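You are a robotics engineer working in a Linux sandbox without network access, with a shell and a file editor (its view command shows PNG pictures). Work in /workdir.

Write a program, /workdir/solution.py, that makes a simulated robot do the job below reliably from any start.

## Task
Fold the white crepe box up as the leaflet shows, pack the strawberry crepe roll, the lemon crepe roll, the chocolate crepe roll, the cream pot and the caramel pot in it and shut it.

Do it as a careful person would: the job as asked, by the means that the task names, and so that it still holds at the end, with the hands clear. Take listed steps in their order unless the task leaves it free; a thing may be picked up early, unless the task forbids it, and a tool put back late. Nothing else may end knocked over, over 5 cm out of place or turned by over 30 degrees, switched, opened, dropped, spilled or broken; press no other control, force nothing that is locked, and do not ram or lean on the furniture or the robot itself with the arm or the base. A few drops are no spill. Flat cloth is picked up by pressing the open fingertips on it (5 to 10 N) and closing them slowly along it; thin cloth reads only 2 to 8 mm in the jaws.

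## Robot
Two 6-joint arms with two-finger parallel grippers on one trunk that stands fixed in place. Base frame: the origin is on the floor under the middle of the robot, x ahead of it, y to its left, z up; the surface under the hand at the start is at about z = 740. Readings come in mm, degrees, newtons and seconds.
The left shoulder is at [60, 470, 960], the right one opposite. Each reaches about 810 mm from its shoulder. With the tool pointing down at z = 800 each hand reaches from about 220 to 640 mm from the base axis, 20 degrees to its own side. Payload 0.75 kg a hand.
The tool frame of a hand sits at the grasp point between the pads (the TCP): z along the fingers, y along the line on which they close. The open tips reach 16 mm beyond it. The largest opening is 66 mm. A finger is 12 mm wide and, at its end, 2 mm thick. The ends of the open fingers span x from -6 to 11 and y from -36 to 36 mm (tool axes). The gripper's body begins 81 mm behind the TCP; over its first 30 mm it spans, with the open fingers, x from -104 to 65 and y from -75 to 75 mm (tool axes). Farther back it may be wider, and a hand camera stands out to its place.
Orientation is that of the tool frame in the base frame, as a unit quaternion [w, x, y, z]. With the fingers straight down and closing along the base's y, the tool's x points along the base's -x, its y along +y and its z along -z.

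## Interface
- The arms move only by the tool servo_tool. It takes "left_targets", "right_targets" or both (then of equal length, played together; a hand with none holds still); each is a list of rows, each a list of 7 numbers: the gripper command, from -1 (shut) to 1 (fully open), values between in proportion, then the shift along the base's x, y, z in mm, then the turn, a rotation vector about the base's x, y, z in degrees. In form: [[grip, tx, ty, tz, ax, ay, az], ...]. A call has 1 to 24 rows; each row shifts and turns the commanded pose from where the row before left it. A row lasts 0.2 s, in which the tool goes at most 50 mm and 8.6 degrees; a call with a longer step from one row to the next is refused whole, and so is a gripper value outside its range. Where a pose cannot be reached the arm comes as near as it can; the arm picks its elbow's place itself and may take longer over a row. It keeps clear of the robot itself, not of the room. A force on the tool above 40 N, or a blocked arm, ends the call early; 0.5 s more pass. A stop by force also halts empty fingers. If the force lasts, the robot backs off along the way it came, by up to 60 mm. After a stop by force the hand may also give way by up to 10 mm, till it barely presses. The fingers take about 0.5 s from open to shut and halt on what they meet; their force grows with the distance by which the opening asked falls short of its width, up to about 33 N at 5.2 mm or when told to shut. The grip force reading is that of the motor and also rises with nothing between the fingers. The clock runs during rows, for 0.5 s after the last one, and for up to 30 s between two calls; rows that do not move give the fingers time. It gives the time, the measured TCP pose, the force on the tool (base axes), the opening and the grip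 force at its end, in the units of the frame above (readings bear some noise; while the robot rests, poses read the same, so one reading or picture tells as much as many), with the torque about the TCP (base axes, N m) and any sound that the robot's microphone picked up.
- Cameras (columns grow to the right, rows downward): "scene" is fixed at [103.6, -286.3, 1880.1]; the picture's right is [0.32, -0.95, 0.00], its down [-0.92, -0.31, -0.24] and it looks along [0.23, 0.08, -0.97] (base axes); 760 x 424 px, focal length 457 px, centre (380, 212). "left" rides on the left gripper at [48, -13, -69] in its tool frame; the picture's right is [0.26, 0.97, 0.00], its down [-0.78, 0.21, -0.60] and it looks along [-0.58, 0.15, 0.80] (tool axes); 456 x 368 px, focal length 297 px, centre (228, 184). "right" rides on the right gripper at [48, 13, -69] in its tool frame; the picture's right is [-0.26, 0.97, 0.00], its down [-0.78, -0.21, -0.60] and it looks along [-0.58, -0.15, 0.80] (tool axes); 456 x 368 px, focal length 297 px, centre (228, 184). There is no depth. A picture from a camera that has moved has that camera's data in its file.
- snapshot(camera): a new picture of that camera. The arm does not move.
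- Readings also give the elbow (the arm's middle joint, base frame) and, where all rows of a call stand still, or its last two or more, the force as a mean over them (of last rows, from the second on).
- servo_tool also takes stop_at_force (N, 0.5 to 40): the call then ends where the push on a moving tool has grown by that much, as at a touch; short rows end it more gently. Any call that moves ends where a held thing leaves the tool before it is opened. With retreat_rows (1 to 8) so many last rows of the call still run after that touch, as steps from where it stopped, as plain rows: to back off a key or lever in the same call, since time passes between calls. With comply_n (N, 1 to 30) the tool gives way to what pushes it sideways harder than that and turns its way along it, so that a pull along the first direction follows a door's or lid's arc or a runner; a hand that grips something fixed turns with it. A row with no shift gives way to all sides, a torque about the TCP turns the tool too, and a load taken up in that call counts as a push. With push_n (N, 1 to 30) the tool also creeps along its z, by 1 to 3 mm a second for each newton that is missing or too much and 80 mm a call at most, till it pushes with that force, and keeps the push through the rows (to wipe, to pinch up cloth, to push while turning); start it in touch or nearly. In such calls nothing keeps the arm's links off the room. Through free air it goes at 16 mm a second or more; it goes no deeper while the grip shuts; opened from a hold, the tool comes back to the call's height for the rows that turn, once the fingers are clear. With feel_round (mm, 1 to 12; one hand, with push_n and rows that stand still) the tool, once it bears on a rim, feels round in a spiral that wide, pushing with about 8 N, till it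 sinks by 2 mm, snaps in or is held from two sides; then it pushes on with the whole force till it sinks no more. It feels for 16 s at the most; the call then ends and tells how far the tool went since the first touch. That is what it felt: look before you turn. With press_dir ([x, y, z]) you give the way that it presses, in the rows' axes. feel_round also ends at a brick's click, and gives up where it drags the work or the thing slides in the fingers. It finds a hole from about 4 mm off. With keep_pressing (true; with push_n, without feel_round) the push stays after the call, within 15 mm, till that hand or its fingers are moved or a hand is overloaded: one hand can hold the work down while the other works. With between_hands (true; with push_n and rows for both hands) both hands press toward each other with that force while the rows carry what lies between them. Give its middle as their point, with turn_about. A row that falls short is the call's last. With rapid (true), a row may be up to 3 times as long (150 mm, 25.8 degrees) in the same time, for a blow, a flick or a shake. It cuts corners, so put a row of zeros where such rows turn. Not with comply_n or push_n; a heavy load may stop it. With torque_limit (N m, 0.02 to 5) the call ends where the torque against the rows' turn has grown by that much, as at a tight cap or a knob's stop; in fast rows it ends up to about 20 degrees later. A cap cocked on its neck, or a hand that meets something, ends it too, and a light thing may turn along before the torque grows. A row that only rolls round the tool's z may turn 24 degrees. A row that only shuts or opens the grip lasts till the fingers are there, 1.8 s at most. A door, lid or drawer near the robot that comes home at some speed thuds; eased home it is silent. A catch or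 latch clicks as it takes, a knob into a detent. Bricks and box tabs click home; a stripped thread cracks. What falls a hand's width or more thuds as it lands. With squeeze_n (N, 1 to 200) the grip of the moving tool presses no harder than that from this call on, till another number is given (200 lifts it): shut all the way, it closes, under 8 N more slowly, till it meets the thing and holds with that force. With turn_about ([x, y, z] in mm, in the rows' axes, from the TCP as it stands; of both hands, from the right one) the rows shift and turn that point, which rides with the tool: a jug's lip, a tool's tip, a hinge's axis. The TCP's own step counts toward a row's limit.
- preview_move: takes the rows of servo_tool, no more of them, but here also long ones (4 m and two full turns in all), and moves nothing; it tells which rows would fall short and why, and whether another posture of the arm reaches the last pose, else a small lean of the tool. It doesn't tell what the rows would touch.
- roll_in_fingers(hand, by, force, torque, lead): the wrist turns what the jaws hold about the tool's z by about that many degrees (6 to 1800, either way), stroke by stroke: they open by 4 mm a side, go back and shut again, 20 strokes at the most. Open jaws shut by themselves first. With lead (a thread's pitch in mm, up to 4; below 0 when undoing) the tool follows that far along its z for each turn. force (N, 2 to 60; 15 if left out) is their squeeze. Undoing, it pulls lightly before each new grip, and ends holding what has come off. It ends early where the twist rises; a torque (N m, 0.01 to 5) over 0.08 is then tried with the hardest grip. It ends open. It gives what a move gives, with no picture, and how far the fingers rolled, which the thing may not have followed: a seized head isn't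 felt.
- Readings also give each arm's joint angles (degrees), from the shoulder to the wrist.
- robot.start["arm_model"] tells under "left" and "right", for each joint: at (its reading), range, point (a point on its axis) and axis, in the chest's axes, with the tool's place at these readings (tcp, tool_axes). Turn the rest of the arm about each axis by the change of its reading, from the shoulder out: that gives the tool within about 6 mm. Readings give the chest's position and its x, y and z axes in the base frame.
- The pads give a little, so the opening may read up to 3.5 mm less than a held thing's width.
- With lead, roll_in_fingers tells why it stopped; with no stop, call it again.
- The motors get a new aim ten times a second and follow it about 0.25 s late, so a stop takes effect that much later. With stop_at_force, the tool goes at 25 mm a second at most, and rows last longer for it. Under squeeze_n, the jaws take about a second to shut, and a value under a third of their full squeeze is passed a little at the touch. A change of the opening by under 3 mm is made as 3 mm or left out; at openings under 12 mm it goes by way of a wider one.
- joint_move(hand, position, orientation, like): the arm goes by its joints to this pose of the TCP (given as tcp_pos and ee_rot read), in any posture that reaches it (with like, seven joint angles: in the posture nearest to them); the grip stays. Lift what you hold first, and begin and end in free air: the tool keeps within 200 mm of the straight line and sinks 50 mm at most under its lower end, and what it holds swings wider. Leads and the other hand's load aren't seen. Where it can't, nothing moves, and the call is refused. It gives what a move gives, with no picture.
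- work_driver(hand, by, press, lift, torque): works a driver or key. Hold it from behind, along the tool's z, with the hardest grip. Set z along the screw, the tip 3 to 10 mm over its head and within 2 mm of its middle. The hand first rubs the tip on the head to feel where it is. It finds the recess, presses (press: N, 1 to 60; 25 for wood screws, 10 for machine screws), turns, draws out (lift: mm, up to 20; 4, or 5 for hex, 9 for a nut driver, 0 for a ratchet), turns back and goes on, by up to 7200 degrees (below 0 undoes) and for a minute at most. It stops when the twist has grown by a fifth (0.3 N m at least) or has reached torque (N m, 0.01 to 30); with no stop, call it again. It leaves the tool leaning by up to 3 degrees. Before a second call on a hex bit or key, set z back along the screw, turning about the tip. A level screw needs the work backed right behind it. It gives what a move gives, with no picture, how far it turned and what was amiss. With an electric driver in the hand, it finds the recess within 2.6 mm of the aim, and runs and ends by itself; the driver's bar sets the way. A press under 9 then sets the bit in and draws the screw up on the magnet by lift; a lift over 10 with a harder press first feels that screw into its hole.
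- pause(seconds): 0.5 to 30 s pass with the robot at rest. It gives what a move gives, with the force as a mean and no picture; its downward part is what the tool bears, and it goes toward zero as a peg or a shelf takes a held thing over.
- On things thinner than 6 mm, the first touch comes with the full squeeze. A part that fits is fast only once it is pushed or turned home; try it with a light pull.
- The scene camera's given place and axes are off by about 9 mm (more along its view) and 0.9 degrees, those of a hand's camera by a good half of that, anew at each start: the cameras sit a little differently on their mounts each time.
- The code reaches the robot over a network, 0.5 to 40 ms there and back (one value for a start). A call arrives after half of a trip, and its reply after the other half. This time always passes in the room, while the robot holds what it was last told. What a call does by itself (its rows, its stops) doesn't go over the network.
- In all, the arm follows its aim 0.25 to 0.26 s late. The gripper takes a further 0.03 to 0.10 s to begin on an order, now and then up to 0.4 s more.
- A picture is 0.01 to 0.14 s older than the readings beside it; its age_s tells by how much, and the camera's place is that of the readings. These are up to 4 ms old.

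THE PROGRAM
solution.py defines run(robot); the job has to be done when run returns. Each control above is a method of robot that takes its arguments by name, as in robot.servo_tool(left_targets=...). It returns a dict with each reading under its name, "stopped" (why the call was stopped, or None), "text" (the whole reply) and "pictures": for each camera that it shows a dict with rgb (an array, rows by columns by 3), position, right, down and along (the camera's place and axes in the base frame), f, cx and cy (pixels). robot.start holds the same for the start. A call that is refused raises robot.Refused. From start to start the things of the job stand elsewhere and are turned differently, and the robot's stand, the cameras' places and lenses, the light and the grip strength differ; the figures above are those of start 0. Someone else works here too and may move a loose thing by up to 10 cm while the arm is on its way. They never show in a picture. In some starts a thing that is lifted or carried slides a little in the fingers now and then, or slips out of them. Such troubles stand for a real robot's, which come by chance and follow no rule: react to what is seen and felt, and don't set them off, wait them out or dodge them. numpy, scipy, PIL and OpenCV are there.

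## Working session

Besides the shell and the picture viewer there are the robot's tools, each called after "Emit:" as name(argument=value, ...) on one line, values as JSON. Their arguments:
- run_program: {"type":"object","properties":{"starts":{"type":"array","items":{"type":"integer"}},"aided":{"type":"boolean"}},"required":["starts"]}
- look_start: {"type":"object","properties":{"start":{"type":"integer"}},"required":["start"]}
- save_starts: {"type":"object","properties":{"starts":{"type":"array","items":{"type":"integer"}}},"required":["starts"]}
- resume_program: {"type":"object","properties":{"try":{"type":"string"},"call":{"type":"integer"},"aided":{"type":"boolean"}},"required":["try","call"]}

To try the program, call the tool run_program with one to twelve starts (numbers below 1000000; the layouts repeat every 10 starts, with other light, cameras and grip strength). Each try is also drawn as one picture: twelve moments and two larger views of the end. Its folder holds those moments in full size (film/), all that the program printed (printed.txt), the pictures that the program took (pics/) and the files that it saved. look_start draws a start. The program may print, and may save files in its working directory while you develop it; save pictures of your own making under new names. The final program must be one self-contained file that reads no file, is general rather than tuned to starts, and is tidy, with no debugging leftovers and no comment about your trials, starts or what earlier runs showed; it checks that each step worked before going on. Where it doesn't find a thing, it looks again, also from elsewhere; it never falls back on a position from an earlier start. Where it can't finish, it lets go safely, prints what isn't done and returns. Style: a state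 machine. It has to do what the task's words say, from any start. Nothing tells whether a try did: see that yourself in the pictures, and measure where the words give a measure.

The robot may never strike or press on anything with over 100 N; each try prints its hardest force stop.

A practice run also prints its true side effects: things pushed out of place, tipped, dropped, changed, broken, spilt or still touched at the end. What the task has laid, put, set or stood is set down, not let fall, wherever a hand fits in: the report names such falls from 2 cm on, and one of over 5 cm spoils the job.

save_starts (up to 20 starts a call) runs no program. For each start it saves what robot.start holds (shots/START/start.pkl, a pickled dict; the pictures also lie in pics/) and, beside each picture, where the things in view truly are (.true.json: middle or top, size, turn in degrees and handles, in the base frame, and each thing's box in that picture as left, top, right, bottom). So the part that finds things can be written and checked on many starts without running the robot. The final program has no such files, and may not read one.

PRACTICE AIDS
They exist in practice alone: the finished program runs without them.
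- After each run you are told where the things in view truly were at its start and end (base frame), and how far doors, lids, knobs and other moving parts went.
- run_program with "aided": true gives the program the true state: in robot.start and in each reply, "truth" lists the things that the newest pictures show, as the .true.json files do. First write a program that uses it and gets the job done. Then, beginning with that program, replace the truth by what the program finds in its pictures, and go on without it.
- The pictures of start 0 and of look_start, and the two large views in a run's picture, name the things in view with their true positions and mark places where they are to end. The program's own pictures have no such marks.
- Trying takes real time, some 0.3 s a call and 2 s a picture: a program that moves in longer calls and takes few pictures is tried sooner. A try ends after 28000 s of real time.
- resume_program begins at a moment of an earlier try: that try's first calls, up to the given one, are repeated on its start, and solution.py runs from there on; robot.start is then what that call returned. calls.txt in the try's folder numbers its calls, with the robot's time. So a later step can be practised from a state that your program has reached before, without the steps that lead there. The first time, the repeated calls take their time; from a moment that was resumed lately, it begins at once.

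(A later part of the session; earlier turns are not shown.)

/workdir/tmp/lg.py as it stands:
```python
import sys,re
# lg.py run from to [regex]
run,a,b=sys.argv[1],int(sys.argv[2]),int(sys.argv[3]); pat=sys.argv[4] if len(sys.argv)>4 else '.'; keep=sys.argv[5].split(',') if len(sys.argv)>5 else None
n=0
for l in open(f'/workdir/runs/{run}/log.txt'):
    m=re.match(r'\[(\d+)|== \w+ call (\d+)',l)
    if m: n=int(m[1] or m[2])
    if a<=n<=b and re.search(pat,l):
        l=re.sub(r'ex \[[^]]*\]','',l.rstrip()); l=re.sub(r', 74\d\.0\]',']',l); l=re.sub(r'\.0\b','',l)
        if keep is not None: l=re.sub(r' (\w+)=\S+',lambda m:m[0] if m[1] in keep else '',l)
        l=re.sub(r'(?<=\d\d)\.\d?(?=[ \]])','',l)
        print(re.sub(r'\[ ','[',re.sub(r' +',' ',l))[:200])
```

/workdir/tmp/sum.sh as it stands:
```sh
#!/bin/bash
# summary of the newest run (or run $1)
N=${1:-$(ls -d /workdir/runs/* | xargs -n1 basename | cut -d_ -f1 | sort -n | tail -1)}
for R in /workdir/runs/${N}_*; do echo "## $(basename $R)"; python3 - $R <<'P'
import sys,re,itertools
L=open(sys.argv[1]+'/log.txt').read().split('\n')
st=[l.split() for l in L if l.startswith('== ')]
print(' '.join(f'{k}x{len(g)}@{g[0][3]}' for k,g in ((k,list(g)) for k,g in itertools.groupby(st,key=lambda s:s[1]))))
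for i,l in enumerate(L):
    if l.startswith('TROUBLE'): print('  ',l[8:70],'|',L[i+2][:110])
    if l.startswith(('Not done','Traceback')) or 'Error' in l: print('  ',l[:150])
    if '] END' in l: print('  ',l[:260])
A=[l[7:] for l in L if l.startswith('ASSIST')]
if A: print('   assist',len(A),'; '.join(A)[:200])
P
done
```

```bash
cd /workdir; bash tmp/sum.sh 105
```

```text
## 105_start0
surveyx1@0 make_roomx1@31 far_sidex3@76 near_sidex4@144 inner_wallx2@260 earsx3@298 front_wallx4@364
   381 roll_front < front_wall | front_wall: the front wall has not come up
   406 roll_front < front_wall | front_wall: the front wall has not come up
   445 roll_front < front_wall | front_wall: the front wall has not come up
   469 roll_front < front_wall | front_wall: the front wall has not come up
   Not done: stopped at front_wall.
   [477 t685] END box [373.2   0.6   1.4] [377.0, -9.0, 741.0] -179.0  front=11/0 rim=0/-1 inner=116/14 sN=84/85 feN=88/84 beN=78/82 sF=86/82 feF=85/83 beF=81/84
   assist 29 sF 11 19.5; inner 113 19.5; inner 114 19.5; inner 115 19.5; inner 115 19.5; inner 115 19.5; inner 115 19.5; inner 115 19.5; inner 116 19.5; inner 116 19.5; inner 117 19.5; front 10 0.2; inner 117 14.2
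## 105_start1
surveyx1@0 make_roomx1@31 far_sidex3@99 near_sidex3@168 inner_wallx2@233 earsx3@269 front_wallx4@320
   365 front_wall | front_wall: the front wall has not latched
   418 front_wall | front_wall: the front wall has not latched
   485 shift_box < front_wall | front_wall: the box does not slide into place
   555 play < move < play < fork < front_wall | front_wall: the move was stopped: stopped in row 2 (left hand): the force on the tool passed its limit at 40 N
   Not done: stopped at front_wall.
   [563 t802] END box [371.6  -3.1   0.4] [374.0, -8.0, 741.0] 180.0  front=88/46 rim=8/45 inner=82/71 sN=81/85 feN=83/84 beN=87/82 sF=85/84 feF=88/90 beF=82/83
   assist 90 rim 0 16.7; inner 24 3.0; rim 0 16.7; inner 24 3.0; rim 0 16.8; inner 78 62.5; inner 80 62.5; rim 0 16.8; inner 80 62.5; rim 0 16.8; inner 80 62.2; rim 0 16.8; inner 78 62.2; rim 0 16.8; inner 78 62.2
## 105_start15
surveyx1@0 make_roomx1@31 far_sidex4@120 near_sidex4@215 inner_wallx3@339 earsx3@415 front_wallx4@477
   520 front_wall | front_wall: the front wall has not latched
   590 front_wall | front_wall: the front wall has not latched
   658 front_wall | front_wall: the front wall has not latched
   728 front_wall | front_wall: the front wall has not latched
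   Not done: stopped at front_wall.
   [731 t1133] END box [366.3 -21.2   0.3] [370.0, -26.0, 741.0] 179.0  front=81/90 rim=23/72 inner=58/106 sN=79/88 feN=91/90 beN=87/84 sF=88/88 feF=84/84 beF=85/83
   assist 78 sN 62 84.5; sN 62 84.5; sN 63 84.5; sN 64 84.3; sN 62 84.3; sN 75 84.4; sN 76 84.4; sN 72 84.4; sN 71 84.3; sN 70 84.2; sN 68 84.2; sN 68 84.2; sN 69 84.2; sN 72 84.8; sN 75 84.7; front 22 35.9; sN 74
## 105_start16
surveyx1@0 make_roomx4@31
   80 seek < take_stock < clear_way < make_room | make_room: the strawberry crepe roll is not to be seen
   105 seek < take_stock < clear_way < make_room | make_room: the strawberry crepe roll is not to be seen
   130 seek < take_stock < clear_way < make_room | make_room: the strawberry crepe roll is not to be seen
   155 seek < take_stock < clear_way < make_room | make_room: the strawberry crepe roll is not to be seen
   Not done: stopped at make_room.
   [158 t266] END box [438.5  29.9  -5.6] [437.0, 29.0, 741.0] 175.0  
## 105_start19
surveyx1@0 make_roomx1@31 far_sidex6@103 near_sidex3@238 inner_wallx3@323 earsx3@374 front_wallx4@426
   112 play < move < drag < shift_box < raise_wall < far_side | far_side: the move was stopped: stopped in row 3 (right hand): the force on the tool passed its limit at 40 N 
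   472 front_wall | front_wall: the front wall has not latched
   538 play < move < play < fork < front_wall | front_wall: the move was stopped: stopped in row 4 (left hand): the force on the tool passed its limit at 40 N
   600 front_wall | front_wall: the front wall has not latched
   664 play < move < play < fork < front_wall | front_wall: the move was stopped: stopped in row 3 (left hand): the force on the tool passed its limit at 40 N
   Not done: stopped at front_wall.
   [672 t971] END box [375.1  -7.1   1.6] [373.0, -10.0, 741.0] -179.0  front=91/42 rim=79/43 inner=74/71 sN=82/83 feN=86/87 beN=84/81 sF=84/84 feF=85/84 beF=83/85
   assist 23 inner 74 106.0; front 90 51.7; rim 80 40.7; rim 80 40.7; rim 80 40.7; rim 81 44.2; rim 80 44.2; rim 81 44.3; rim 81 44.3; rim 31 43.4; rim 31 43.4; rim 31 43.4; rim 31 43.0; rim 31 43.0; inner 74 105.
## 105_start2
surveyx1@0 make_roomx1@33 far_sidex3@100 near_sidex3@165 inner_wallx3@232 earsx3@283 front_wallx4@334
   380 front_wall | front_wall: the front wall has not latched
   422 front_wall | front_wall: the front wall has not latched
   475 play < move < play < fork < front_wall | front_wall: the move was stopped: stopped in row 4 (right hand): the force on the tool passed its limit at 41 
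   537 front_wall | front_wall: the front wall has not latched
   Not done: stopped at front_wall.
   [541 t816] END box [363.8 -26.2  -3. ] [367.0, 23.0, 741.0] 3.0  front=90/90 rim=15/72 inner=75/107 sN=85/88 feN=87/90 beN=82/83 sF=87/88 feF=86/90 beF=83/83
   assist 36 rim 15 72.3; inner 75 106.6; rim 15 72.3; inner 75 106.6; rim 15 71.9; inner 75 107.0; rim 9 72.9; inner 73 106.0; rim 9 72.9; inner 73 106.0; rim 9 72.9; inner 73 106.0; rim 9 72.9; inner 73 106.0; f
## 105_start27
surveyx1@0 make_roomx3@31 far_sidex5@304 near_sidex6@436 inner_wallx6@626 earsx3@865 front_wallx4@993
   74 pick < carry < set_aside < clear_way < make_room | make_room: the fingers have missed the cream pot
   114 pick < carry < set_aside < clear_way < make_room | make_room: the cream pot is no longer where it was
   1009 roll_front < front_wall | front_wall: the front wall has not come up
   1078 roll_front < front_wall | front_wall: the front wall has not come up
   1147 roll_front < front_wall | front_wall: the front wall has not come up
   Not done: cap
   [1156 t1574] END box [375.4   2.1   3. ] [364.0, -3.0, 741.0] -179.0  front=2/0 rim=0/-1 inner=53/61 sN=76/85 feN=86/84 beN=82/85 sF=75/82 feF=86/84 beF=86/83
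   assist 46 sN 6 15.0; sN 8 16.9; sN 17 25.9; sN 30 37.9; sN 28 37.9; sN 29 37.9; sN 28 37.7; sN 28 37.7; sN 77 85.0; sN 75 84.8; sN 75 84.8; sN 75 84.8; sN 75 84.7; sN 76 84.7; sN 75 84.7; inner 28 19.2; inner 2
## 105_start3
surveyx1@0 make_roomx1@31 far_sidex4@100 near_sidex3@202 inner_wallx3@271 earsx3@340 front_wallx4@390
   435 front_wall | front_wall: the front wall has not latched
   492 front_wall | front_wall: the front wall has not latched
   559 shift_box < front_wall | front_wall: the box does not slide into place
   582 play < move < play < fork < front_wall | front_wall: the move was stopped: stopped in row 10 (left hand): the force on the tool passed its limit at 40 
   Not done: stopped at front_wall.
   [590 t852] END box [377.   -4.    0.9] [378.0, -7.0, 741.0] -180.0  front=89/44 rim=24/43 inner=75/74 sN=82/83 feN=85/84 beN=86/83 sF=83/83 feF=88/85 beF=83/83
   assist 37 rim 27 41.1; rim 27 41.1; rim 27 41.1; rim 27 41.1; rim 28 41.0; rim 24 70.5; inner 74 108.3; rim 24 70.5; inner 75 108.3; rim 24 70.5; inner 75 108.3; rim 24 70.5; inner 75 108.3; front 86 51.6; rim 
## 105_start30
surveyx1@0 make_roomx2@31 far_sidex3@99 near_sidex3@192 inner_wallx3@277 earsx3@328 front_wallx4@381
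   71 pick < carry < set_aside < clear_way < make_room | make_room: the fingers have missed the chocolate crepe roll
   426 front_wall | front_wall: the front wall has not latched
   503 front_wall | front_wall: the front wall has not latched
   569 locate < update < update < update < look < drag < shift_bo | front_wall: the box is not to be seen
   581 locate < update < update < update < look < drag < shift_bo | front_wall: the box is not to be seen
   Not done: stopped at front_wall.
   [589 t995] END box [359.6 -34.9   0.8] [366.0, -42.0, 741.0] -180.0  front=90/52 rim=72/42 inner=73/70 sN=84/84 feN=84/84 beN=87/84 sF=84/85 feF=85/84 beF=85/84
   assist 15 rim 4 71.8; rim 4 71.8; rim 3 71.8; rim 3 71.8; inner 132 107.0; rim 3 70.1; inner 132 108.7; rim 3 70.1; inner 132 108.7; inner 73 105.8; front 90 52.0; rim 72 42.5; rim 72 42.5; rim 72 42.5; rim 72 
## 105_start4
surveyx1@0 make_roomx1@31 far_sidex3@99 near_sidex4@164 inner_wallx2@265 earsx3@302 front_wallx4@355
   192 play < move < pinch < raise_wall < near_side | near_side: the move was stopped: stopped in row 7 (left hand): the force on the tool passed its limit at 40 N 
   400 front_wall | front_wall: the front wall has not latched
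   456 front_wall | front_wall: the front wall has not latched
   504 play < move < play < fork < front_wall | front_wall: the move was stopped: stopped in row 17 (left hand): the force on the tool passed its limit at 40 
   549 front_wall | front_wall: the front wall has not latched
   Not done: stopped at front_wall.
   [552 t821] END box [376.8 -19.6   3.8] [375.0, -17.0, 741.0] -176.0  front=88/90 rim=22/71 inner=84/108 sN=85/88 feN=84/84 beN=87/84 sF=89/88 feF=87/85 beF=84/84
   assist 27 rim 27 42.1; rim 27 42.1; rim 27 42.1; rim 27 42.1; rim 27 42.0; rim 13 70.6; inner 73 108.2; rim 13 70.6; inner 73 108.2; rim 12 70.6; inner 73 108.2; rim 12 70.6; inner 73 108.2; front 89 52.0; rim 
## 105_start8
surveyx1@0 make_roomx1@31 far_sidex3@98 near_sidex3@165 inner_wallx3@234 earsx3@285 front_wallx4@337
   382 front_wall | front_wall: the front wall has not latched
   430 play < move < play < fork < front_wall | front_wall: the move was stopped: stopped in row 4 (left hand): the force on the tool passed its limit at 40 N
   491 front_wall | front_wall: the front wall has not latched
   547 front_wall | front_wall: the front wall has not latched
   Not done: stopped at front_wall.
   [550 t810] END box [383.9  -3.9   9.9] [384.0, -4.0, 741.0] -170.0  front=57/53 rim=25/41 inner=107/74 sN=84/86 feN=85/90 beN=85/84 sF=86/86 feF=85/84 beF=84/84
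   assist 34 rim 9 71.5; inner 90 107.3; rim 9 71.5; inner 90 107.3; rim 9 71.5; inner 90 107.3; rim 8 71.5; inner 90 107.3; front 91 51.9; rim 8 40.8; inner 90 67.3; front 92 51.9; rim 8 40.8; inner 90 67.3; fron
## 105_start9
surveyx1@0 make_roomx2@31 far_sidex5@94 near_sidex3@216 inner_wallx2@284 earsx3@321 front_wallx4@372
   64 pick < carry < set_aside < clear_way < make_room | make_room: the fingers have missed the lemon crepe roll
   101 play < move < drag < shift_box < raise_wall < far_side | far_side: the move was stopped: stopped in row 3 (right hand): the force on the tool passed its limit at 40 N 
   416 front_wall | front_wall: the front wall has not latched
   470 play < move < seat_tabs < front_wall | front_wall: the move was stopped: stopped in row 5 (left hand): the force on the tool passed its limit at 40 N
   531 front_wall | front_wall: the front wall has not latched
   587 front_wall | front_wall: the front wall has not latched
   Not done: stopped at front_wall.
   [591 t871] END box [400.6   4.8   8.5] [397.0, 4.0, 742.0] -171.0  front=53/52 rim=31/25 inner=73/78 sN=84/84 feN=83/83 beN=82/82 wN=-0/1 sF=87/89 feF=85/86 beF=83/83
   assist 3 rim 33 41.0; rim 33 41.1; front 55 45.2
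```

```bash
cd /workdir; for s in 1 2 3 4 8 9 15 19 30; do echo "#### $s"; a=$(grep -m1 "== front_wall" runs/105_start$s/log.txt | awk '{print $4}'); python3 tmp/lg.py 105_start$s $a $((a+52)) 'shut|above|pressed|click|heard' front,rim,inner | head -9; done
```

```text
#### 1
[346] shut l at [424 104 766] err [-4.1 -4.8 8.1] F [-6.2 5. 2.1] op 13 front=90 rim=45 inner=122.7
[349] above 9.4 r at [321 131 804 ] err [-0.4 0.3 0.3] F [-5.6 -7.5 3.3] op 0 front=90 rim=55 inner=121.3
[352] pressed0 8.5 [-4.6 4.5 1.1] 765 r at [324 132 792 ] err [1.8 0.7 0.3] F [-2.6 -4. 22] op 0 front=90 rim=60 inner=118.8
[354] pressed1 8.8 [1.1 0.4 17 ] 756 r at [324 131 790] err [2. 0.4 -1.3] F [-1.8 -2.1 22] op 0 front=89 rim=77 inner=103.3
[357] pressed2 8.5 [-3. 2.3 28 ] 755 r at [324 131 790] err [2.2 0.4 -1.4] F [-2.8 -3. 22 ] op 0 front=89 rim=78 inner=102
[359] pressed3 14 [1.5 -2.3 -5.7] 753 r at [324 132 790] err [1.8 0.8 -1.2] F [-1.9 -1.9 21] op 0 front=89 rim=76 inner=102.3
[361] pressed4 8.7 [7. -5.8 -2. ] 756 r at [324 132 790] err [1.7 1. -1.1] F [-2.4 -1.7 21] op 0 front=89 rim=76 inner=103.7
#### 2
[360] shut l at [419 96 771 ] err [-1.4 -8.1 12] F [6.3 -6.8 5.1] op 22 front=90 rim=24 inner=125.7
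[364] above 19 r at [315 126 803] err [1.3 0.3 0.2] F [-3.4 -3.5 3.8] op 0 front=90 rim=28 inner=126.3
[367] pressed0 15 [-5.8 5.8 4.1] 769 r at [316 129 796] err [1.9 3.1 4.9] F [-1.7 -6.1 27] op 0 front=90 rim=40 inner=123.7
[369] pressed1 9 [-3.2 2.7 14] 752 r at [316 128 794] err [2.5 2.4 3.1] F [-2.8 -5.8 24] op 0 front=90 rim=65 inner=114.3
[372] pressed2 8.6 [-7.8 7.3 25] 751 r at [316 128 793] err [2.8 2. 1.8] F [-1.7 -5.6 25] op 0 front=89 rim=78 inner=102.2
[374] pressed3 13 [6.4 -5.5 -5.3] 747 r at [316 128 793] err [2.6 2.5 2. ] F [-1.7 -3.4 24 ] op 0 front=89 rim=77 inner=101.2
[376] pressed4 9 [7.8 -7.3 -2.5] 747 r at [316 128 793] err [2.3 2.8 2. ] F [-0.9 -4.9 24] op 0 front=89 rim=77 inner=102.5
#### 3
[415] shut l at [422 102 774] err [-2. -6.6 16 ] F [6.4 -6.9 10] op 16 front=90 rim=33 inner=124.9
[419] above 14 r at [319 128 801 ] err [1.4 -1.3 -2.7] F [6. 8.8 -4.9] op 0 front=90 rim=41 inner=123.9
[422] pressed0 8.6 [0.4 -2.1 3.4] 770 r at [320 129 793] err [2.9 -0. 1.4] F [-4. -6.7 25 ] op 0 front=90 rim=59 inner=120.1
[424] pressed1 8.6 [-0.1 -0.9 12] 752 r at [321 129 792] err [3.2 -0.3 0.7] F [-4.3 -6.7 24] op 0 front=90 rim=68 inner=111.9
[427] pressed2 8.3 [-5.1 5.4 25 ] 752 r at [321 129 791] err [3.1 -0.6 -0.1] F [-3. -5.9 25] op 0 front=90 rim=74 inner=106.2
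[429] pressed3 14 [5.9 -6. -5.6] 747 r at [320 129 791] err [2.8 -0.3 -0.1] F [-2.6 -4. 24 ] op 0 front=89 rim=75 inner=103.1
[431] pressed4 8.6 [-3.7 2.7 -1. ] 748 r at [321 129 791] err [3. 0.2 0. ] F [-2. -3.1 24] op 0 front=89 rim=76 inner=104.2
#### 4
[380] shut l at [417 106 768] err [-1.7 -5.4 10] F [3.4 -2.5 5.2] op 13 front=90 rim=45 inner=123.1
[384] above 9.9 r at [311 131 802] err [-0.7 1.1 -0.9] F [-4.5 -6.7 4.2] op 0 front=90 rim=54 inner=121.8
[387] pressed0 8.6 [1.7 -0.8 2.4] 767 r at [311 133 792] err [-0.6 2.1 0.6] F [0.3 -1.7 23 ] op 0 front=90 rim=60 inner=118.6
[389] pressed1 8.8 [-2.4 1.7 14] 751 r at [311 132 790] err [-0.6 1.5 -1.1] F [-0.9 -1.9 22] op 0 front=89 rim=76 inner=103.8
[392] pressed2 8.3 [-6.6 4.6 24 ] 751 r at [311 132 790] err [-0.6 1.5 -1.1] F [0. -0.9 22] op 0 front=89 rim=76 inner=103.6
[394] pressed3 14 [6.3 -5.6 -5.2] 748 r at [311 132 790] err [-0.8 1.7 -1. ] F [-0.3 -1.7 23 ] op 0 front=89 rim=76 inner=102.4
[396] pressed4 8.8 [5.6 -4.8 -1.3] 749 r at [311 132 790] err [-0.8 1.8 -1. ] F [-0.3 -1.7 21] op 0 front=89 rim=76 inner=103.6
#### 8
[362] shut l at [422 96 774] err [-1.3 -7.2 16] F [5.8 -5.4 11] op 19 front=90 rim=28 inner=125.4
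[366] above 17 r at [315 120 802 ] err [-0.9 -0.6 -1.6] F [-0.7 0. -5. ] op 0 front=90 rim=32 inner=125.3
[369] pressed0 11 [-12 10 5.5] 770 r at [316 123 795] err [0.3 1.8 3.4] F [-3.8 -10 24] op 0 front=90 rim=50 inner=122.4
[371] pressed1 8.8 [-0.3 0.4 14] 752 r at [317 122 792] err [0.5 1.1 1.2] F [-3.4 -7.5 23] op 0 front=89 rim=74 inner=105.8
[374] pressed2 8.2 [-9.7 9.6 28] 752 r at [317 122 792] err [0.9 1.1 1. ] F [-3.2 -5.7 23] op 0 front=89 rim=75 inner=104.8
[376] pressed3 14 [4.2 -4. -4.2] 750 r at [317 123 792] err [0.6 1.6 1.1] F [-2.9 -5.1 22] op 0 front=89 rim=76 inner=102.7
[378] pressed4 9.2 [11 -9.9 0.9] 750 r at [317 123 792] err [0.7 1.9 1. ] F [-1.9 -4.5 22] op 0 front=89 rim=76 inner=103.7
#### 9
[396] shut l at [427 102 773] err [-2.3 -6.7 15 ] F [7.3 -6.3 9.1] op 17 front=90 rim=32 inner=125
[400] above 15 r at [323 128 803] err [0.3 -0.4 -0.5] F [3.6 7.4 -4.1] op 0 front=90 rim=37 inner=124.5
[403] pressed0 9.1 [-7.1 5. 3.4] 769 r at [325 129 796] err [2.4 0.7 4.5] F [-5.3 -8.6 26] op 0 front=90 rim=57 inner=120.8
[405] pressed1 8.7 [-2.1 0.9 16] 753 r at [325 129 795] err [2.3 0.2 3.6] F [-4.2 -6.8 24] op 0 front=90 rim=67 inner=112
[408] pressed2 8.4 [-7.7 7. 27] 752 r at [326 129 794] err [2.6 -0.2 3. ] F [-6.1 -8.4 25] op 0 front=90 rim=73 inner=107
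[410] pressed3 14 [6.3 -4.8 -5.5] 750 r at [325 129 794] err [2.5 0.3 3. ] F [-4.9 -5.5 25] op 0 front=89 rim=75 inner=103.2
[412] pressed4 9.1 [8.5 -7.2 -3.2] 750 r at [326 129 794] err [2.6 0.8 3. ] F [-4. -5.1 25] op 0 front=89 rim=76 inner=104.2
#### 15
[501] shut l at [425 96 770] err [0.2 -7.9 12] F [11 -10 -1.1] op 13 front=90 rim=43 inner=123.5
[504] above 11 r at [318 123 804] err [0.5 -0.1 0.4] F [-0.8 1.5 3. ] op 0 front=90 rim=49 inner=122.9
[507] pressed0 8.5 [-6.7 6.6 -4.2] 770 r at [320 126 795] err [1.8 2. 3.5] F [-2.6 -6.1 25] op 0 front=90 rim=60 inner=118.7
[509] pressed1 8.8 [2.6 -1. 14] 764 r at [320 125 793] err [1.8 1.8 2.2] F [-3. -3.7 24] op 0 front=89 rim=76 inner=103.7
[512] pressed2 8.3 [3.8 -0.5 28] 764 r at [320 125 793] err [2.1 1.7 2. ] F [-2.1 -3. 24] op 0 front=89 rim=77 inner=103.3
[514] pressed3 14 [-4.2 3.7 -0.7] 774 r at [320 126 793] err [2. 2.1 2.2] F [-1.9 -3.1 25] op 0 front=89 rim=77 inner=102
[516] pressed4 9.1 [-7.5 6.6 0.1] 774 r at [320 126 793] err [2.3 2.1 2.1] F [-2.2 -3.5 23] op 0 front=89 rim=77 inner=103.3
#### 19
[452] shut l at [427 106 769] err [-0.5 -6.2 11] F [0.8 -2.1 5.8] op 17 front=90 rim=36 inner=123.8
[456] above 12 r at [320 128 804] err [0.5 0.8 0.8] F [5.5 8.4 -4.1] op 0 front=90 rim=48 inner=123.1
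[459] pressed0 8.5 [2.2 -1.5 3.8] 766 r at [321 129 794] err [1.5 2.2 3.1] F [-3.8 -6.9 26] op 0 front=90 rim=60 inner=118.6
[461] pressed1 8.8 [-3.2 1.5 12] 749 r at [321 129 793] err [1.4 2. 1.5] F [-2.8 -6.3 25] op 0 front=89 rim=76 inner=104.3
[464] pressed2 8.2 [-6.1 4.6 24 ] 749 r at [321 129 792] err [1.5 2.1 1.3] F [-3.3 -4.9 24] op 0 front=89 rim=77 inner=102.7
[466] pressed3 14 [4.1 -3.3 -1.1] 746 r at [321 130 793] err [1.5 2.8 1.4] F [-1.8 -3.5 23] op 0 front=89 rim=77 inner=101.5
[468] pressed4 8.5 [6.6 -4.3 0.6] 747 r at [322 130 793 ] err [1.7 2.9 1.3] F [-2.2 -3.4 23] op 0 front=89 rim=77 inner=102.9
#### 30
[406] shut l at [405 109 767] err [-1.4 -4.4 9. ] F [2.5 -3.3 6.6] op 11 front=37 rim=49 inner=122.9
[410] above 8.8 r at [299 125 803] err [0.1 -0.1 -0.4] F [-0.7 -0.5 -4. ] op 0 front=37 rim=57 inner=120.9
[413] pressed0 8.5 [1.7 -2.8 4.6] 766 r at [298 126 790] err [-0.5 1.1 -1. ] F [-1.9 -3.3 21] op 0 front=37 rim=61 inner=118.2
[415] pressed1 8.8 [3. -2.6 17 ] 755 r at [298 126 789] err [-0.4 0.6 -2.2] F [-0.6 -2.4 21] op 0 front=37 rim=76 inner=104
[418] pressed2 8.2 [-3.7 3. 28] 755 r at [298 126 789] err [-0.2 0.6 -2.3] F [-1.3 -2.4 20] op 0 front=37 rim=76 inner=103.7
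[420] pressed3 14 [2.9 -2.2 -4.2] 756 r at [298 126 789] err [-0.6 0.9 -2.1] F [-0.5 -3.5 20] op 0 front=37 rim=76 inner=102.6
[422] pressed4 9.3 [4.9 -3.3 -1.8] 756 r at [298 126 789] err [-0.4 0.9 -2.1] F [-0.8 -3.2 21] op 0 front=37 rim=76 inner=103.8
```

```bash
cd /workdir; ls runs | tail -40 | tr '\n' ' '; grep -l "click" runs/*/log.txt | head -30; ls old
```

```text
090_start3 091_start3 092_start3 093_start3 094_start3 095_start3 096_start3 097_start3 098_start3 099_start3 100_start0 100_start1 100_start2 100_start3 100_start4 100_start5 100_start6 100_start7 100_start8 100_start9 101_start0 101_start1 101_start2 101_start3 101_start5 101_start8 102_start0 103_start1 105_start0 105_start1 105_start15 105_start16 105_start19 105_start2 105_start27 105_start3 105_start30 105_start4 105_start8 105_start9 runs/076_start3/log.txt
runs/101_start3/log.txt
src_101
```

```bash
cd /workdir; grep -n -B8 -A3 "click" runs/076_start3/log.txt | cut -c1-200 | head -40; echo; grep -n -B10 -A3 "click" runs/101_start3/log.txt | cut -c1-200 | head -50; echo; cut -c1-200 runs/102_start0/log.txt | head -30; cut -c1-200 runs/103_start1/log.txt | head -30; grep -l -i "click" runs/*/printed.txt runs/*/calls.txt | head -20
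```

```text
3-[265]  l at [427.3 110.9 758.5] err [-5.6  2.   0.2] F [ 0.4 -0.7  0.6] ex [ 20.4 -19.2 -25.3] op 10.9
4-3.8
5-[266] pressed r at [327.7 114.6 798.9] err [ 1.5 -0.9  1.9] F [-1.7 -4.1 21. ] ex [ -1.8  -3.3 -17.5] op 0.0 front=90.2 rim=61.4 inner=116.3 sN=88.0 feN=89.8 feF=89.9
6-[] 10.6
7-[267] pressed r at [328.  113.4 797. ] err [ 1.7 -2.1 -0. ] F [-1.1 -1.4 28.5] ex [ -3.1  -5.7 -24.2] op 0.0 front=89.7 rim=78.8 inner=101.5 sN=88.7 feN=89.6 feF=89.9
8-[] 9.0
9-[268] pressed r at [328.  113.5 796.9] err [ 1.8 -2.  -0.1] F [-0.9 -4.2 31.2] ex [ -4.2  -8.1 -24. ] op 0.0 front=89.7 rim=80.0 inner=100.4 sN=88.7 feN=89.6 feF=89.9
10-[] 9.0
11:!! 269 ['heard: click, click']
12-[269] waited r at [328.1 113.5 796.8] err [ 1.9 -2.  -0.2] F [-1.4 -4.2 31.6] ex [ -4.4  -8.5 -23.7] op 0.0 front=89.6 rim=80.2 inner=100.2 sN=88.8 feN=89.6 feF=89.9
13-[270] eased r at [327.  110.8 795.8] err [ 0.8 -4.7 -6.2] F [ 2.1  1.4 -3.6] ex [-0.4  0.1 -0.2] op 0.0 front=89.7 rim=80.2 inner=100.2 sN=88.8 feN=89.6 feF=89.9
14-[272] shut r at [327.2 111.1 796.9] err [ 0.9 -4.4 -5.1] F [ 0.9  4.6 -3.4] ex [ 1.7  4.6 -2.4] op 0.0 front=89.9 rim=78.3 inner=102.0 sN=88.7 feN=89.6 feF=89.9

175-[469 t754] look l71:0.84 box [377.7   3.7   3.5] [374.0, 3.0, 741.0] -177.0  front=52/47 rim=30/30 inner=74/74 sN=86/85 feN=90/83 beN=84/85 sF=85/88 feF=85/85 beF=84/83
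176-[472] in l at [415.3 125.  796.1] err [-0.2  0.5 -0.9] F [-7.8  3.1  3. ] ex [ 0.3 -0.5 -1.4] op 65.9 front=47.1 rim=29.6 inner=74.1 sN=84.6 feN=82.6 feF=85.0
177-[473] up l at [413.2  86.5 806.1] err [-4.2 -3.3 -0.6] F [-7.   9.6  4.5] ex [-0.1 -3.2 -4.9] op 65.9 front=90.5 rim=29.6 inner=74.1 sN=82.8 feN=82.6 feF=85.0
178-[473] holder r at [417.9 -16.2 742.8] err [-0.  -0.3 -0. ] F [ 4.6  1.9 21.9] ex [ -4.2  -1.4 -22.3] op 0.0
179-[475] fork 120 l at [412.4  94.8 774.9] err [-4.9  0.1 -7.5] F [ 1.1 -1.4  4.1] ex [-2.4  3.6  2.5] op 38.7 front=87.8 rim=34.6 inner=98.3 sN=84.8 feN=82.6 feF=85.0
180-!! 476 ['stopped in row 9 (left hand): the held thing left the tool; the commanded pose is now the measured one']
181-[477] fork 150 l at [413.3  98.4 767.2] err [-3.5 -3.   0.3] F [-1.9 -0.8 -6.4] ex [  6.3  -4.8 -14.8] op 25.3 front=89.1 rim=42.3 inner=109.7 sN=86.4 feN=82.6 feF=85.0
182-[478] fork 175 l at [415.1 103.7 764.7] err [-1.4 -4.6  5.6] F [ 5.6 -7.3  0.2] ex [  4.3  -2.7 -15.9] op 11.5 front=90.5 rim=50.2 inner=123.1 sN=87.3 feN=82.6 feF=85.0
183-[479] shut l at [415.1 103.2 764.6] err [-1.3 -6.7  6.3] F [ 7.5 -9.9 -4.8] ex [ 2.7 -0.6 -9.9] op 13.1 front=90.4 rim=50.1 inner=121.0 sN=87.5 feN=82.6 feF=85.0
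184-[482 t782] look r0:0.00 box [377.7   3.7   3.5] [378.0, 6.0, 742.0] -177.0  front=90/90 rim=58/50 inner=121/121 sN=86/88 feN=90/83 beN=84/85 sF=85/88 feF=85/85 beF=84/84
185:!! 488 ['heard: click, click']
186-[488] pressed 9.6 r at [311.8  99.8 794.6] err [ 0.4 -6.1 -2.4] F [-1.6 -4.7 28.7] ex [  2.3   6.1 -31.2] op 0.0 front=89.6 rim=80.3 inner=100.1 sN=88.8 feN=82.6 feF=85.0
187-[490] loose 14.4 r at [311.9  99.9 794.4] err [ 0.5 -6.  -2.6] F [-1.8 -3.6 28.2] ex [  2.    5.5 -30.9] op 0.0 front=89.5 rim=81.8 inner=97.3 sN=88.8 feN=82.6 feF=85.0
188-[493 t799] look l24:0.58 box [378.1   4.6   3.3] [378.0, 6.0, 742.0] -178.0  front=96/90 rim=81/83 inner=98/96 sN=86/89 feN=90/83 beN=84/85 sF=85/89 feF=84/85 beF=84/84
cut: runs/102_start0/log.txt: No such file or directory
cut: runs/103_start1/log.txt: No such file or directory
```

```bash
cd /workdir; sed -n '/def seat_tabs/,$p' old/src_101/g_fold.py; sed -n '/def fork/,/def seat_tabs/p' old/src_101/g_fold.py; grep -h "pressed\|seat" runs/101_start*/log.txt | cut -c1-170 | head -30
```

```text
    def seat_tabs(self):
        """Press on the rim, while the left hand holds the walls together, till the tabs click into their slots."""
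        robot, box, arm = self.robot, self.box, self.right
        axes = box.axes @ leaning(arm, -30, 35, -EX)
        at = lambda shift, height: way(box.at(-60, 106 + shift, 59 + height), axes, grip=0)
        self.rise(arm, by=60)
        robot.move({arm: [at(-70, 45), at(0, 14)]}, speed=20)
        self.look(arm, shift=3)
        for shift in (0, 2, -2):
            robot.move({arm: at(shift, 8)}, speed=15)
            robot.settle(arm)
            self.bear_down(arm, at(shift, -2), most=33)
            robot.wait(4)
            self.note(arm, FRONT, 'pressed %.1f' % self.left.opening)
            robot.set_grip(self.left, 15, 4)
            robot.wait(2)
            self.note(arm, FRONT, 'loose %.1f' % self.left.opening)
            if robot.clicks >= 2:
                break
            robot.move({arm: at(shift, 6)})
            robot.set_grip(self.left, 0, 8, squeeze_n=4)
        robot.set_grip(self.left, 40, 4, squeeze_n=200)
        self.rise(*robot.arms, by=80)
        box['rim'], box['inner'] = 81, 98
    def fork(self):
        """Straddle the front wall and draw the inner wall down over the ears, where it hooks."""
        robot, box, arm, hold = self.robot, self.box, self.left, self.hold
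        outward = box.axes[:, 1]
        start = box['rim'] + box['inner']

        def at(total, slack=0.0, down=7.0):
            rim = np.interp(total, (start, 135, 180), (box['rim'], 10, 58))
            inner = box.folded({'front': 90, 'rim': rim, 'inner': total - rim}).point('inner', LANE, 166.3 + 40, -CARD / 2)
            outer = box.at(LANE, 106.5 + CARD / 2, min(45, inner[2] - TABLE))
            opening, closing = min(OPEN, norm(outer - inner) + slack), unit(outer - inner)
            push = -outward * np.interp(total, (start, 100, 120), (4, 1.5, 0)) - EZ * np.interp(total, (start, 110), (1, down))
            return way(outer, tool_axes(-EZ + closing * closing[2], closing), finger_tip(1, opening), opening, push)

        def play(path, **options):
            braces = [hold._replace(push=-22 * EZ - .7 * outward * (step.push @ outward)) for step in path]
            robot.move({arm: path, self.right: braces}, **options)

        play([at(start, 14)], speed=4)
        for a, b in ((start, 120), (120, 150), (150, 175)):
            play([at(total) for total in np.linspace(a, b, 9)], speed=4, spin=3)
            self.note(arm, FRONT, 'fork %d' % b)
        play([at(180, down=2)._replace(grip=0)], hold=4, squeeze_n=4)
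        self.note(arm, FRONT, 'shut')
        box['front'], box['rim'], box['inner'] = 90, 58, 121

    def seat_tabs(self):
[408] pressed 13.6 r at [305.9  98.1 772.5] err [ -4.4 -10.9 -24.5] F [ 0.  -2.1 19.2] ex [  0.   -0.6 -15.6] op 0.0 front=90.4 rim=49.2 inner=122.5 sN=88.2 feN=89.9 feF=
[418] pressed 16.8 r at [308.8  99.3 771.7] err [ -1.5 -11.7 -25.3] F [-0.8 -0.8  9.3] ex [ -3.   -6.3 -12.3] op 0.0 front=90.4 rim=43.4 inner=123.6 sN=88.0 feN=89.9 feF=
[428] pressed 16.8 r at [308.7  95.1 771.4] err [ -1.7 -12.  -25.6] F [1.7 3.8 8.9] ex [ -5.7 -12.1  -6.3] op 0.0 front=90.4 rim=43.5 inner=123.6 sN=88.1 feN=89.9 feF=89.
[472] pressed 9.6 r at [317.7 101.7 774.8] err [  1.1 -12.  -22.2] F [0.7 1.9 1.6] ex [ -4.   -6.8 -12.4] op 3.2 front=90.2 rim=65.7 inner=114.0 sN=88.1 feN=90.0 feF=89.7
[482] pressed 14.0 r at [314.1 113.2 791. ] err [-2.4 -2.5 -6. ] F [-3.1 -5.4 28.6] ex [ -4.4 -10.5 -18.9] op 0.0 front=89.3 rim=72.6 inner=99.9 sN=88.3 feN=89.6 feF=89.6
[492] pressed 8.4 r at [314.1 100.3 774.5] err [ -2.6 -11.4 -22.5] F [-0.8  0.4 15.9] ex [ -5.  -10.5 -10.6] op 0.0 front=90.3 rim=63.3 inner=116.4 sN=88.0 feN=89.8 feF=8
[550] pressed 8.0 r at [310.5 107.2 793.5] err [-1.6 -2.  -3.5] F [-0.7 -5.8 28. ] ex [  3.9   8.4 -27.5] op 0.0 front=90.4 rim=60.7 inner=118.9 sN=89.4 feN=90.0 feF=83.7
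[560] pressed 8.4 r at [314.2 106.6 791.9] err [ 2.1 -4.6 -5.1] F [-2.5 -5.  25.5] ex [ -2.2  -3.1 -16.2] op 0.0 front=90.2 rim=65.8 inner=114.1 sN=88.2 feN=89.7 feF=83.7
[570] pressed 8.8 r at [314.4 104.9 791.7] err [ 2.3 -2.2 -5.3] F [-2.5 -6.2 20.5] ex [ -2.3  -4.  -19.5] op 0.0 front=90.2 rim=65.6 inner=114.3 sN=88.1 feN=89.8 feF=83.7
[327] pressed 15.8 r at [319.8 114.3 796.3] err [ 1.5  1.3 -0.7] F [-0.6 -1.  21.1] ex [ -6.3 -13.3 -13.3] op 0.0 front=90.3 rim=45.8 inner=121.6 sN=87.4 feN=89.9 feF=89.
[338] pressed 15.0 r at [317.6 115.7 794. ] err [-0.6  0.8 -3. ] F [ 0.  -0.5 22.4] ex [ -4.8 -11.1 -15.1] op 0.0 front=90.5 rim=48.6 inner=120.4 sN=87.5 feN=90.0 feF=90.
[348] pressed 13.8 r at [314.9 110.2 794.8] err [-3.4 -0.7 -2.2] F [-2.8 -3.5 27.6] ex [ -2.   -5.6 -21.1] op 0.0 front=90.4 rim=50.0 inner=120.9 sN=87.6 feN=90.0 feF=90.
[410] pressed 16.3 r at [319.9 109.9 799.3] err [0.2 2.9 2.3] F [-1.7  0.1 25.5] ex [ -6.  -13.3 -16.6] op 0.0 front=90.3 rim=38.1 inner=123.3 sN=87.3 feN=89.9 feF=89.9
[420] pressed 16.0 r at [317.7 108.6 792.7] err [-2.  -0.5 -4.3] F [ 0.2  4.7 25.1] ex [ -6.6 -15.3 -21.6] op 0.0 front=90.5 rim=47.5 inner=117.6 sN=87.5 feN=90.1 feF=90.
[430] pressed 11.2 r at [312.7 103.7 789.9] err [-7.  -1.3 -7. ] F [-2.9 -1.8 20.9] ex [  1.5   1.  -14.8] op 0.0 front=90.5 rim=54.2 inner=121.0 sN=87.8 feN=89.9 feF=89.
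[488] pressed 9.6 r at [311.8  99.8 794.6] err [ 0.4 -6.1 -2.4] F [-1.6 -4.7 28.7] ex [  2.3   6.1 -31.2] op 0.0 front=89.6 rim=80.3 inner=100.1 sN=88.8 feN=82.6 feF=85.0
TROUBLE 372 move < seat_tabs < front_wall
TROUBLE 398 move < seat_tabs < front_wall
[445] pressed 8.5 r at [311.3 109.5 795.2] err [-4.8  6.2 -1.8] F [-0.9  2.5 23. ] ex [-11.6 -28.6 -17. ] op 0.0 front=90.5 rim=59.9 inner=119.6 sN=88.0 feN=90.0 feF=85.0
[455] pressed 13.3 r at [312.3 106.8 792.6] err [-3.8  1.5 -4.4] F [-0.1 -1.5 26.8] ex [ -4.7 -12.1 -15.2] op 0.0 front=90.4 rim=53.5 inner=120.2 sN=87.7 feN=89.9 feF=85.
[465] pressed 14.1 r at [312.5 103.3 793.2] err [-3.6  2.  -3.8] F [-1.9 -4.  20.8] ex [ -3.1  -8.7 -19.3] op 0.0 front=90.4 rim=53.0 inner=120.2 sN=87.7 feN=89.9 feF=85.
[366] pressed 14.6 r at [316.8  83.5 767.7] err [ -2.7 -12.8 -29.3] F [ 0.5 -0.5  7.2] ex [-3.3 -6.5 -4.4] op 0.0 front=90.4 rim=44.1 inner=122.9 sN=87.5 feN=89.9 feF=89.
[376] pressed 16.7 r at [314.4  84.9 768.7] err [ -5.1 -13.4 -28.3] F [-0.6 -1.8 14.7] ex [-2.9 -6.2 -4.7] op 0.0 front=90.4 rim=40.1 inner=123.7 sN=87.5 feN=89.9 feF=89.
[385] pressed 16.7 r at [315.2  80.2 768.8] err [ -4.4 -14.1 -28.2] F [ 1.1  2.9 12.3] ex [-3.7 -7.4 -4.6] op 0.0 front=90.4 rim=40.4 inner=123.7 sN=87.6 feN=89.9 feF=89.
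[427] pressed 13.3 r at [327.3 107.6 798.4] err [2.9 2.2 1.4] F [-1.4 -3.9 24.4] ex [ -2.9  -5.2 -17.4] op 0.0 front=89.8 rim=58.8 inner=113.2 sN=87.8 feN=89.6 feF=84.7
[437] pressed 10.5 r at [324.1 107.3 798.7] err [-0.2 -0.   1.7] F [-2.3 -6.5 30. ] ex [ -0.3  -0.8 -26.1] op 0.0 front=89.7 rim=69.9 inner=106.4 sN=88.3 feN=89.6 feF=84.
[447] pressed 9.9 r at [323.2 101.  793.8] err [-1.3 -2.4 -3.2] F [-1.  -1.2 24.5] ex [ -3.6  -7.6 -19.2] op 0.0 front=89.8 rim=69.8 inner=107.6 sN=88.3 feN=89.6 feF=84.7
[506] pressed 8.8 r at [318.3 100.7 777.7] err [  2.2 -11.4 -19.3] F [-0.4 -0.2 20.4] ex [ -4.5  -7.8 -15.7] op 0.0 front=90.0 rim=69.6 inner=110.4 sN=88.3 feN=89.6 feF=8
[516] pressed 14.3 r at [316.4 114.9 796.8] err [ 0.4  0.8 -0.2] F [-1.3 -2.7 23.7] ex [ -5.9 -13.5 -24. ] op 0.0 front=89.2 rim=73.7 inner=97.8 sN=88.3 feN=89.6 feF=84.5
[526] pressed 9.9 r at [317.1 109.3 795. ] err [ 1.1 -0.8 -2. ] F [-0.2 -1.6 21.4] ex [ -2.3  -4.5 -19.1] op 0.0 front=89.8 rim=69.7 inner=108.4 sN=88.3 feN=89.6 feF=84.5
```

```bash
cd /workdir; for s in 1 2 3 4 8 9 15 19 30; do echo "#### $s"; python3 tmp/lg.py 105_start$s 0 9999 '\] look|pressed4|== front| up l' front,rim,inner | awk '/pressed4/{print; n=1; next} n==1&&/look/{print; n=0} / up l/{print}' | sed -E 's/ at \[.*op [0-9.]+//; s/box .*\] -?[0-9]+//' | tr '\n' '|' | cut -c1-900; echo; done
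```

```text
#### 1
[341] up l front=90 rim=18 inner=61.7|[361] pressed4 8.7 [7. -5.8 -2. ] 756 r front=89 rim=76 inner=103.7|[365 t545] look s0.87  front=87/90 rim=5/73 inner=80/106|[395] up l front=89 rim=72 inner=106.4|[414] pressed4 8.8 [8.9 -4.9 -1.9] 756 r front=89 rim=77 inner=102.6|[418 t629] look s0.87  front=87/90 rim=7/74 inner=82/105|[552] up l front=47 rim=48 inner=73.6|

#### 2
[355] up l front=90 rim=1 inner=69.7|[376] pressed4 9 [7.8 -7.3 -2.5] 747 r front=89 rim=77 inner=102.5|[380 t569] look s0.93  front=90/90 rim=15/72 inner=75/107|[396] up l front=89 rim=71 inner=107.9|[418] pressed4 9 [-3.9 3.4 1.2] 774 r front=89 rim=76 inner=103.6|[422 t647] look s0.94  front=91/90 rim=9/73 inner=73/106|[472] up l front=46 rim=46 inner=76.1|[512] up l front=91 rim=40 inner=68.1|[533] pressed4 9.9 [-3.8 6.7 2. ] 748 r front=89 rim=77 inner=102.8|[537 t812] look s0.94  front=90/90 rim=15/72 inner=75/107|

#### 3
[410] up l front=90 rim=0.6 inner=75.8|[431] pressed4 8.6 [-3.7 2.7 -1. ] 748 r front=89 rim=76 inner=104.2|[435 t636] look s0.95  front=55/52 rim=27/41 inner=77/73|[464] up l front=90 rim=36 inner=65.2|[488] pressed4 9 [-5.9 4.6 -0.1] 777 r front=89 rim=76 inner=103.8|[492 t728] look s0.92  front=87/90 rim=24/70 inner=74/108|[580] up l front=44 rim=47 inner=76.3|

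#### 4
[375] up l front=90 rim=0.4 inner=75.7|[396] pressed4 8.8 [5.6 -4.8 -1.3] 749 r front=89 rim=76 inner=103.6|[400 t587] look s0.97  front=56/53 rim=27/42 inner=80/74|[430] up l front=88 rim=39 inner=69.3|[452] pressed4 8.6 [-1.3 0.8 -0.2] 760 r front=89 rim=75 inner=105|[456 t676] look s0.94  front=89/90 rim=13/71 inner=73/108|[502] up l front=51 rim=44 inner=77.1|[525] up l front=90 rim=39 inner=69.8|[545] pressed4 9.1 [2.9 -2.3 -0.8] 756 r front=89 rim=77 inner=103.1|[549 t818] look s0.96  front=88/90 rim=22/71 inner=84/108|

#### 8
[357] up l front=90 rim=3.1 inner=71.7|[378] pressed4 9.2 [11 -9.9 0.9] 750 r front=89 rim=76 inner=103.7|[382 t566] look s0.91  front=91/90 rim=9/72 inner=90/107|[429] up l front=46 rim=45 inner=77.6|[464] up l front=90 rim=40 inner=67.3|[486] pressed4 33 [-0.1 0.1 -5.1] 749 r front=88 rim=17 inner=127.6|[491 t718] look s0.90  front=53/52 rim=27/25 inner=79/80|[522] up l front=90 rim=24 inner=78.9|[543] pressed4 9.2 [6.6 -3.9 -1.7] 754 r front=89 rim=77 inner=103.3|[547 t807] look s0.84  front=57/53 rim=25/41 inner=107/74|

#### 9
[391] up l front=90 rim=0.5 inner=77|[412] pressed4 9.1 [8.5 -7.2 -3.2] 750 r front=89 rim=76 inner=104.2|[416 t600] look s0.95  front=57/53 rim=33/41 inner=81/75|[447] up l front=88 rim=39 inner=71.3|[468] pressed4 40 [7.9 -6. 0.5] 745 r front=83 rim=7.3 inner=120.8|[478 t694] look s0.94  front=54/52 rim=26/23 inner=76/78|[504] up l front=90 rim=22 inner=78.1|[527] pressed4 8.7 [0.5 -0.2 -0.5] 781 r front=89 rim=75 inner=104.6|[531 t779] look s0.95  front=56/53 rim=40/40 inner=75/76|[561] up l front=90 rim=38 inner=70.3|[582] pressed4 42 [-4.7 2.6 -4.7] 746 r front=81 rim=22 inner=105.3|[587 t866] look s0.95  front=53/52 rim=31/25 inner=73/78|

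#### 15
[495] up l front=90 rim=1 inner=70.9|[516] pressed4 9.1 [-7.5 6.6 0.1] 774 r front=89 rim=77 inner=103.3|[520 t804] look s0.84  front=65/90 rim=83/72 inner=89/107|[563] up l front=90 rim=69 inner=109.1|[586] pressed4 9.1 [-0.8 -0.4 0.8] 772 r front=89 rim=76 inner=104.2|[590 t915] look s0.84  front=61/90 rim=29/72 inner=75/107|[632] up l front=90 rim=69 inner=109.1|[654] pressed4 9.5 [6.6 -3. 1.3] 771 r front=89 rim=77 inner=102.6|[658 t1020] look s0.84  front=78/90 rim=84/72 inner=74/107|[701] up l front=89 rim=71 inner=107.7|[724] pressed4 9.4 [2.3 -1.8 -1.2] 775 r front=89 rim=76 inner=103.7|[728 t1130] look s0.83  front=81/90 rim=23/72 inner=58/106|

#### 19
[447] up l front=91 rim=6 inner=63.2|[468] pressed4 8.5 [6.6 -4.3 0.6] 747 r front=89 rim=77 inner=102.9|[472 t704] look s0.84  front=90/90 rim=80/73 inner=74/106|[537] up l front=41 rim=46 inner=75.8|[574] up l front=91 rim=36 inner=63.2|[596] pressed4 9.2 [3.9 -2.3 -0.5] 767 r front=89 rim=75 inner=104.7|[600 t884] look s0.85  front=90/90 rim=80/73 inner=75/106|[663] up l front=41 rim=47 inner=75.1|

#### 30
[401] up l front=37 rim=1 inner=71.3|[422] pressed4 9.3 [4.9 -3.3 -1.8] 756 r front=37 rim=76 inner=103.8|[426 t710] look s0.88  front=85/90 rim=4/72 inner=132/107|[476] up l front=89 rim=70 inner=108.8|[499] pressed4 9.8 [1.2 -0.2 -0.1] 784 r front=89 rim=77 inner=101.9|[503 t845] look s0.87  front=89/90 rim=72/73 inner=72/106|
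```

```bash
cd /workdir; python3 tmp/lg.py 105_start1 0 9999 '.' front,rim,inner | sed -n '/== inner_wall/,/== ears/p' | head -40;  python3 tmp/lg.py 105_start0 0 9999 '.' front,rim,inner | sed -n '/== inner_wall/,/== ears/p' | head -40
```

```text
== inner_wall call 233 t 340 cpu 23
VARIANT True (10, 8, 8, 5)
[236 t344] look s0.97 l0.77 box [414 125 -1.9] [417, 124] 178 
[242] landed 741 740 l at [402 313 741] err [-0.6 -1.2 -0.3] F [-7.2 3.3 23] op 65 inner=-0
[243] squeezed 742 740 l at [402 310 741] err [-0.5 -1.1 0.2] F [-4.1 5.7 27] op 61 inner=-0
[245] squeezed 741 739 l at [402 312 740] err [-0.5 1.4 0.2] F [-4.5 6.4 25] op 59 inner=-0.3
[246] rolled l at [401 300 763] err [-1.2 -0.5 0.9] F [-4.3 7.3 23] op 56 inner=15.6
!! 248 ['stopped in row 2 (left hand): the held thing left the tool; the commanded pose is now the measured one']
[253 t366] look s0.97 l0.72 box [413 122 -1.9] [417, 120] 178 rim=0/17 inner=24/3
ASSIST rim 0 16.7
ASSIST inner 24 3
== inner_wall call 253 t 366 cpu 23
[256 t367] look s0.97 l0.77 box [414 122 -1.9] [417, 120] 178 rim=0/17 inner=24/3
ASSIST rim 0 16.7
ASSIST inner 24 3
[262] closed l at [404 296 774 ] err [1.9 6.7 0.8] F [-9. 8.7 13] op 8.8 inner=24.3
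[263] bent l at [400 259 763] err [-0.6 -6.1 1.2] F [-4. 3.2 12 ] op 2 inner=113
[264] held l at [400 258 762] err [-0.6 -6.1 1. ] F [-3.3 1.6 12] op 2 inner=114.3
[269 t386] look s0.98 l0.88 box [415 119 -2. ] [418, 119] 178 rim=0/17 inner=78/62
ASSIST rim 0 16.8
ASSIST inner 78 62.5
== ears call 269 t 386 cpu 24
== inner_wall call 260 t 378 cpu 27
VARIANT True (10, 8, 8, 5)
[263 t381] look s0.96 l0.77 box [407 120 0.1] [414, 116] 180 
[270] landed 742 741 l at [390 309 741] err [1.9 -0.3 0.4] F [-6.5 4.4 27] op 65 inner=-0
[271] squeezed 742 741 l at [390 306 741] err [1.7 -0.3 -0.1] F [-4.8 4.5 26] op 59 inner=-0
[273] squeezed 742 740 l at [390 308 741] err [1.5 2. -0. ] F [-6.1 6.7 27] op 54 inner=0
[274] rolled l at [391 297 763] err [2. -0.9 1.1] F [-3.2 4.9 22] op 52 inner=45.4
!! 276 ['stopped in row 2 (left hand): the held thing left the tool; the commanded pose is now the measured one']
[281 t404] look s0.97 l0.74 box [407 113 0.3] [414, 109] -180 inner=23/20
== inner_wall call 281 t 404 cpu 27
[284 t405] look s0.97 l0.77 box [407 113 0.3] [414, 109] -180 inner=23/20
[290] closed l at [388 282 772] err [-0.1 2.5 -1.2] F [-5.3 5.4 4.1] op 5.6 inner=35.3
!! 291 ['stopped in row 5 (left hand): the held thing left the tool; the commanded pose is now the measured one']
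[292] bent l at [390 252 762] err [1.3 -2.5 0.3] F [-5.7 7.4 2.9] op 0 inner=19.5
[293] held l at [390 252 762] err [1.7 -2.8 0.4] F [-6.1 6.8 3. ] op 0 inner=19.5
[298 t426] look s0.77 l0.28 box [410 120 1.1] [417, 65] -179 inner=113/20
ASSIST inner 113 19.5
== ears call 298 t 426 cpu 28
```

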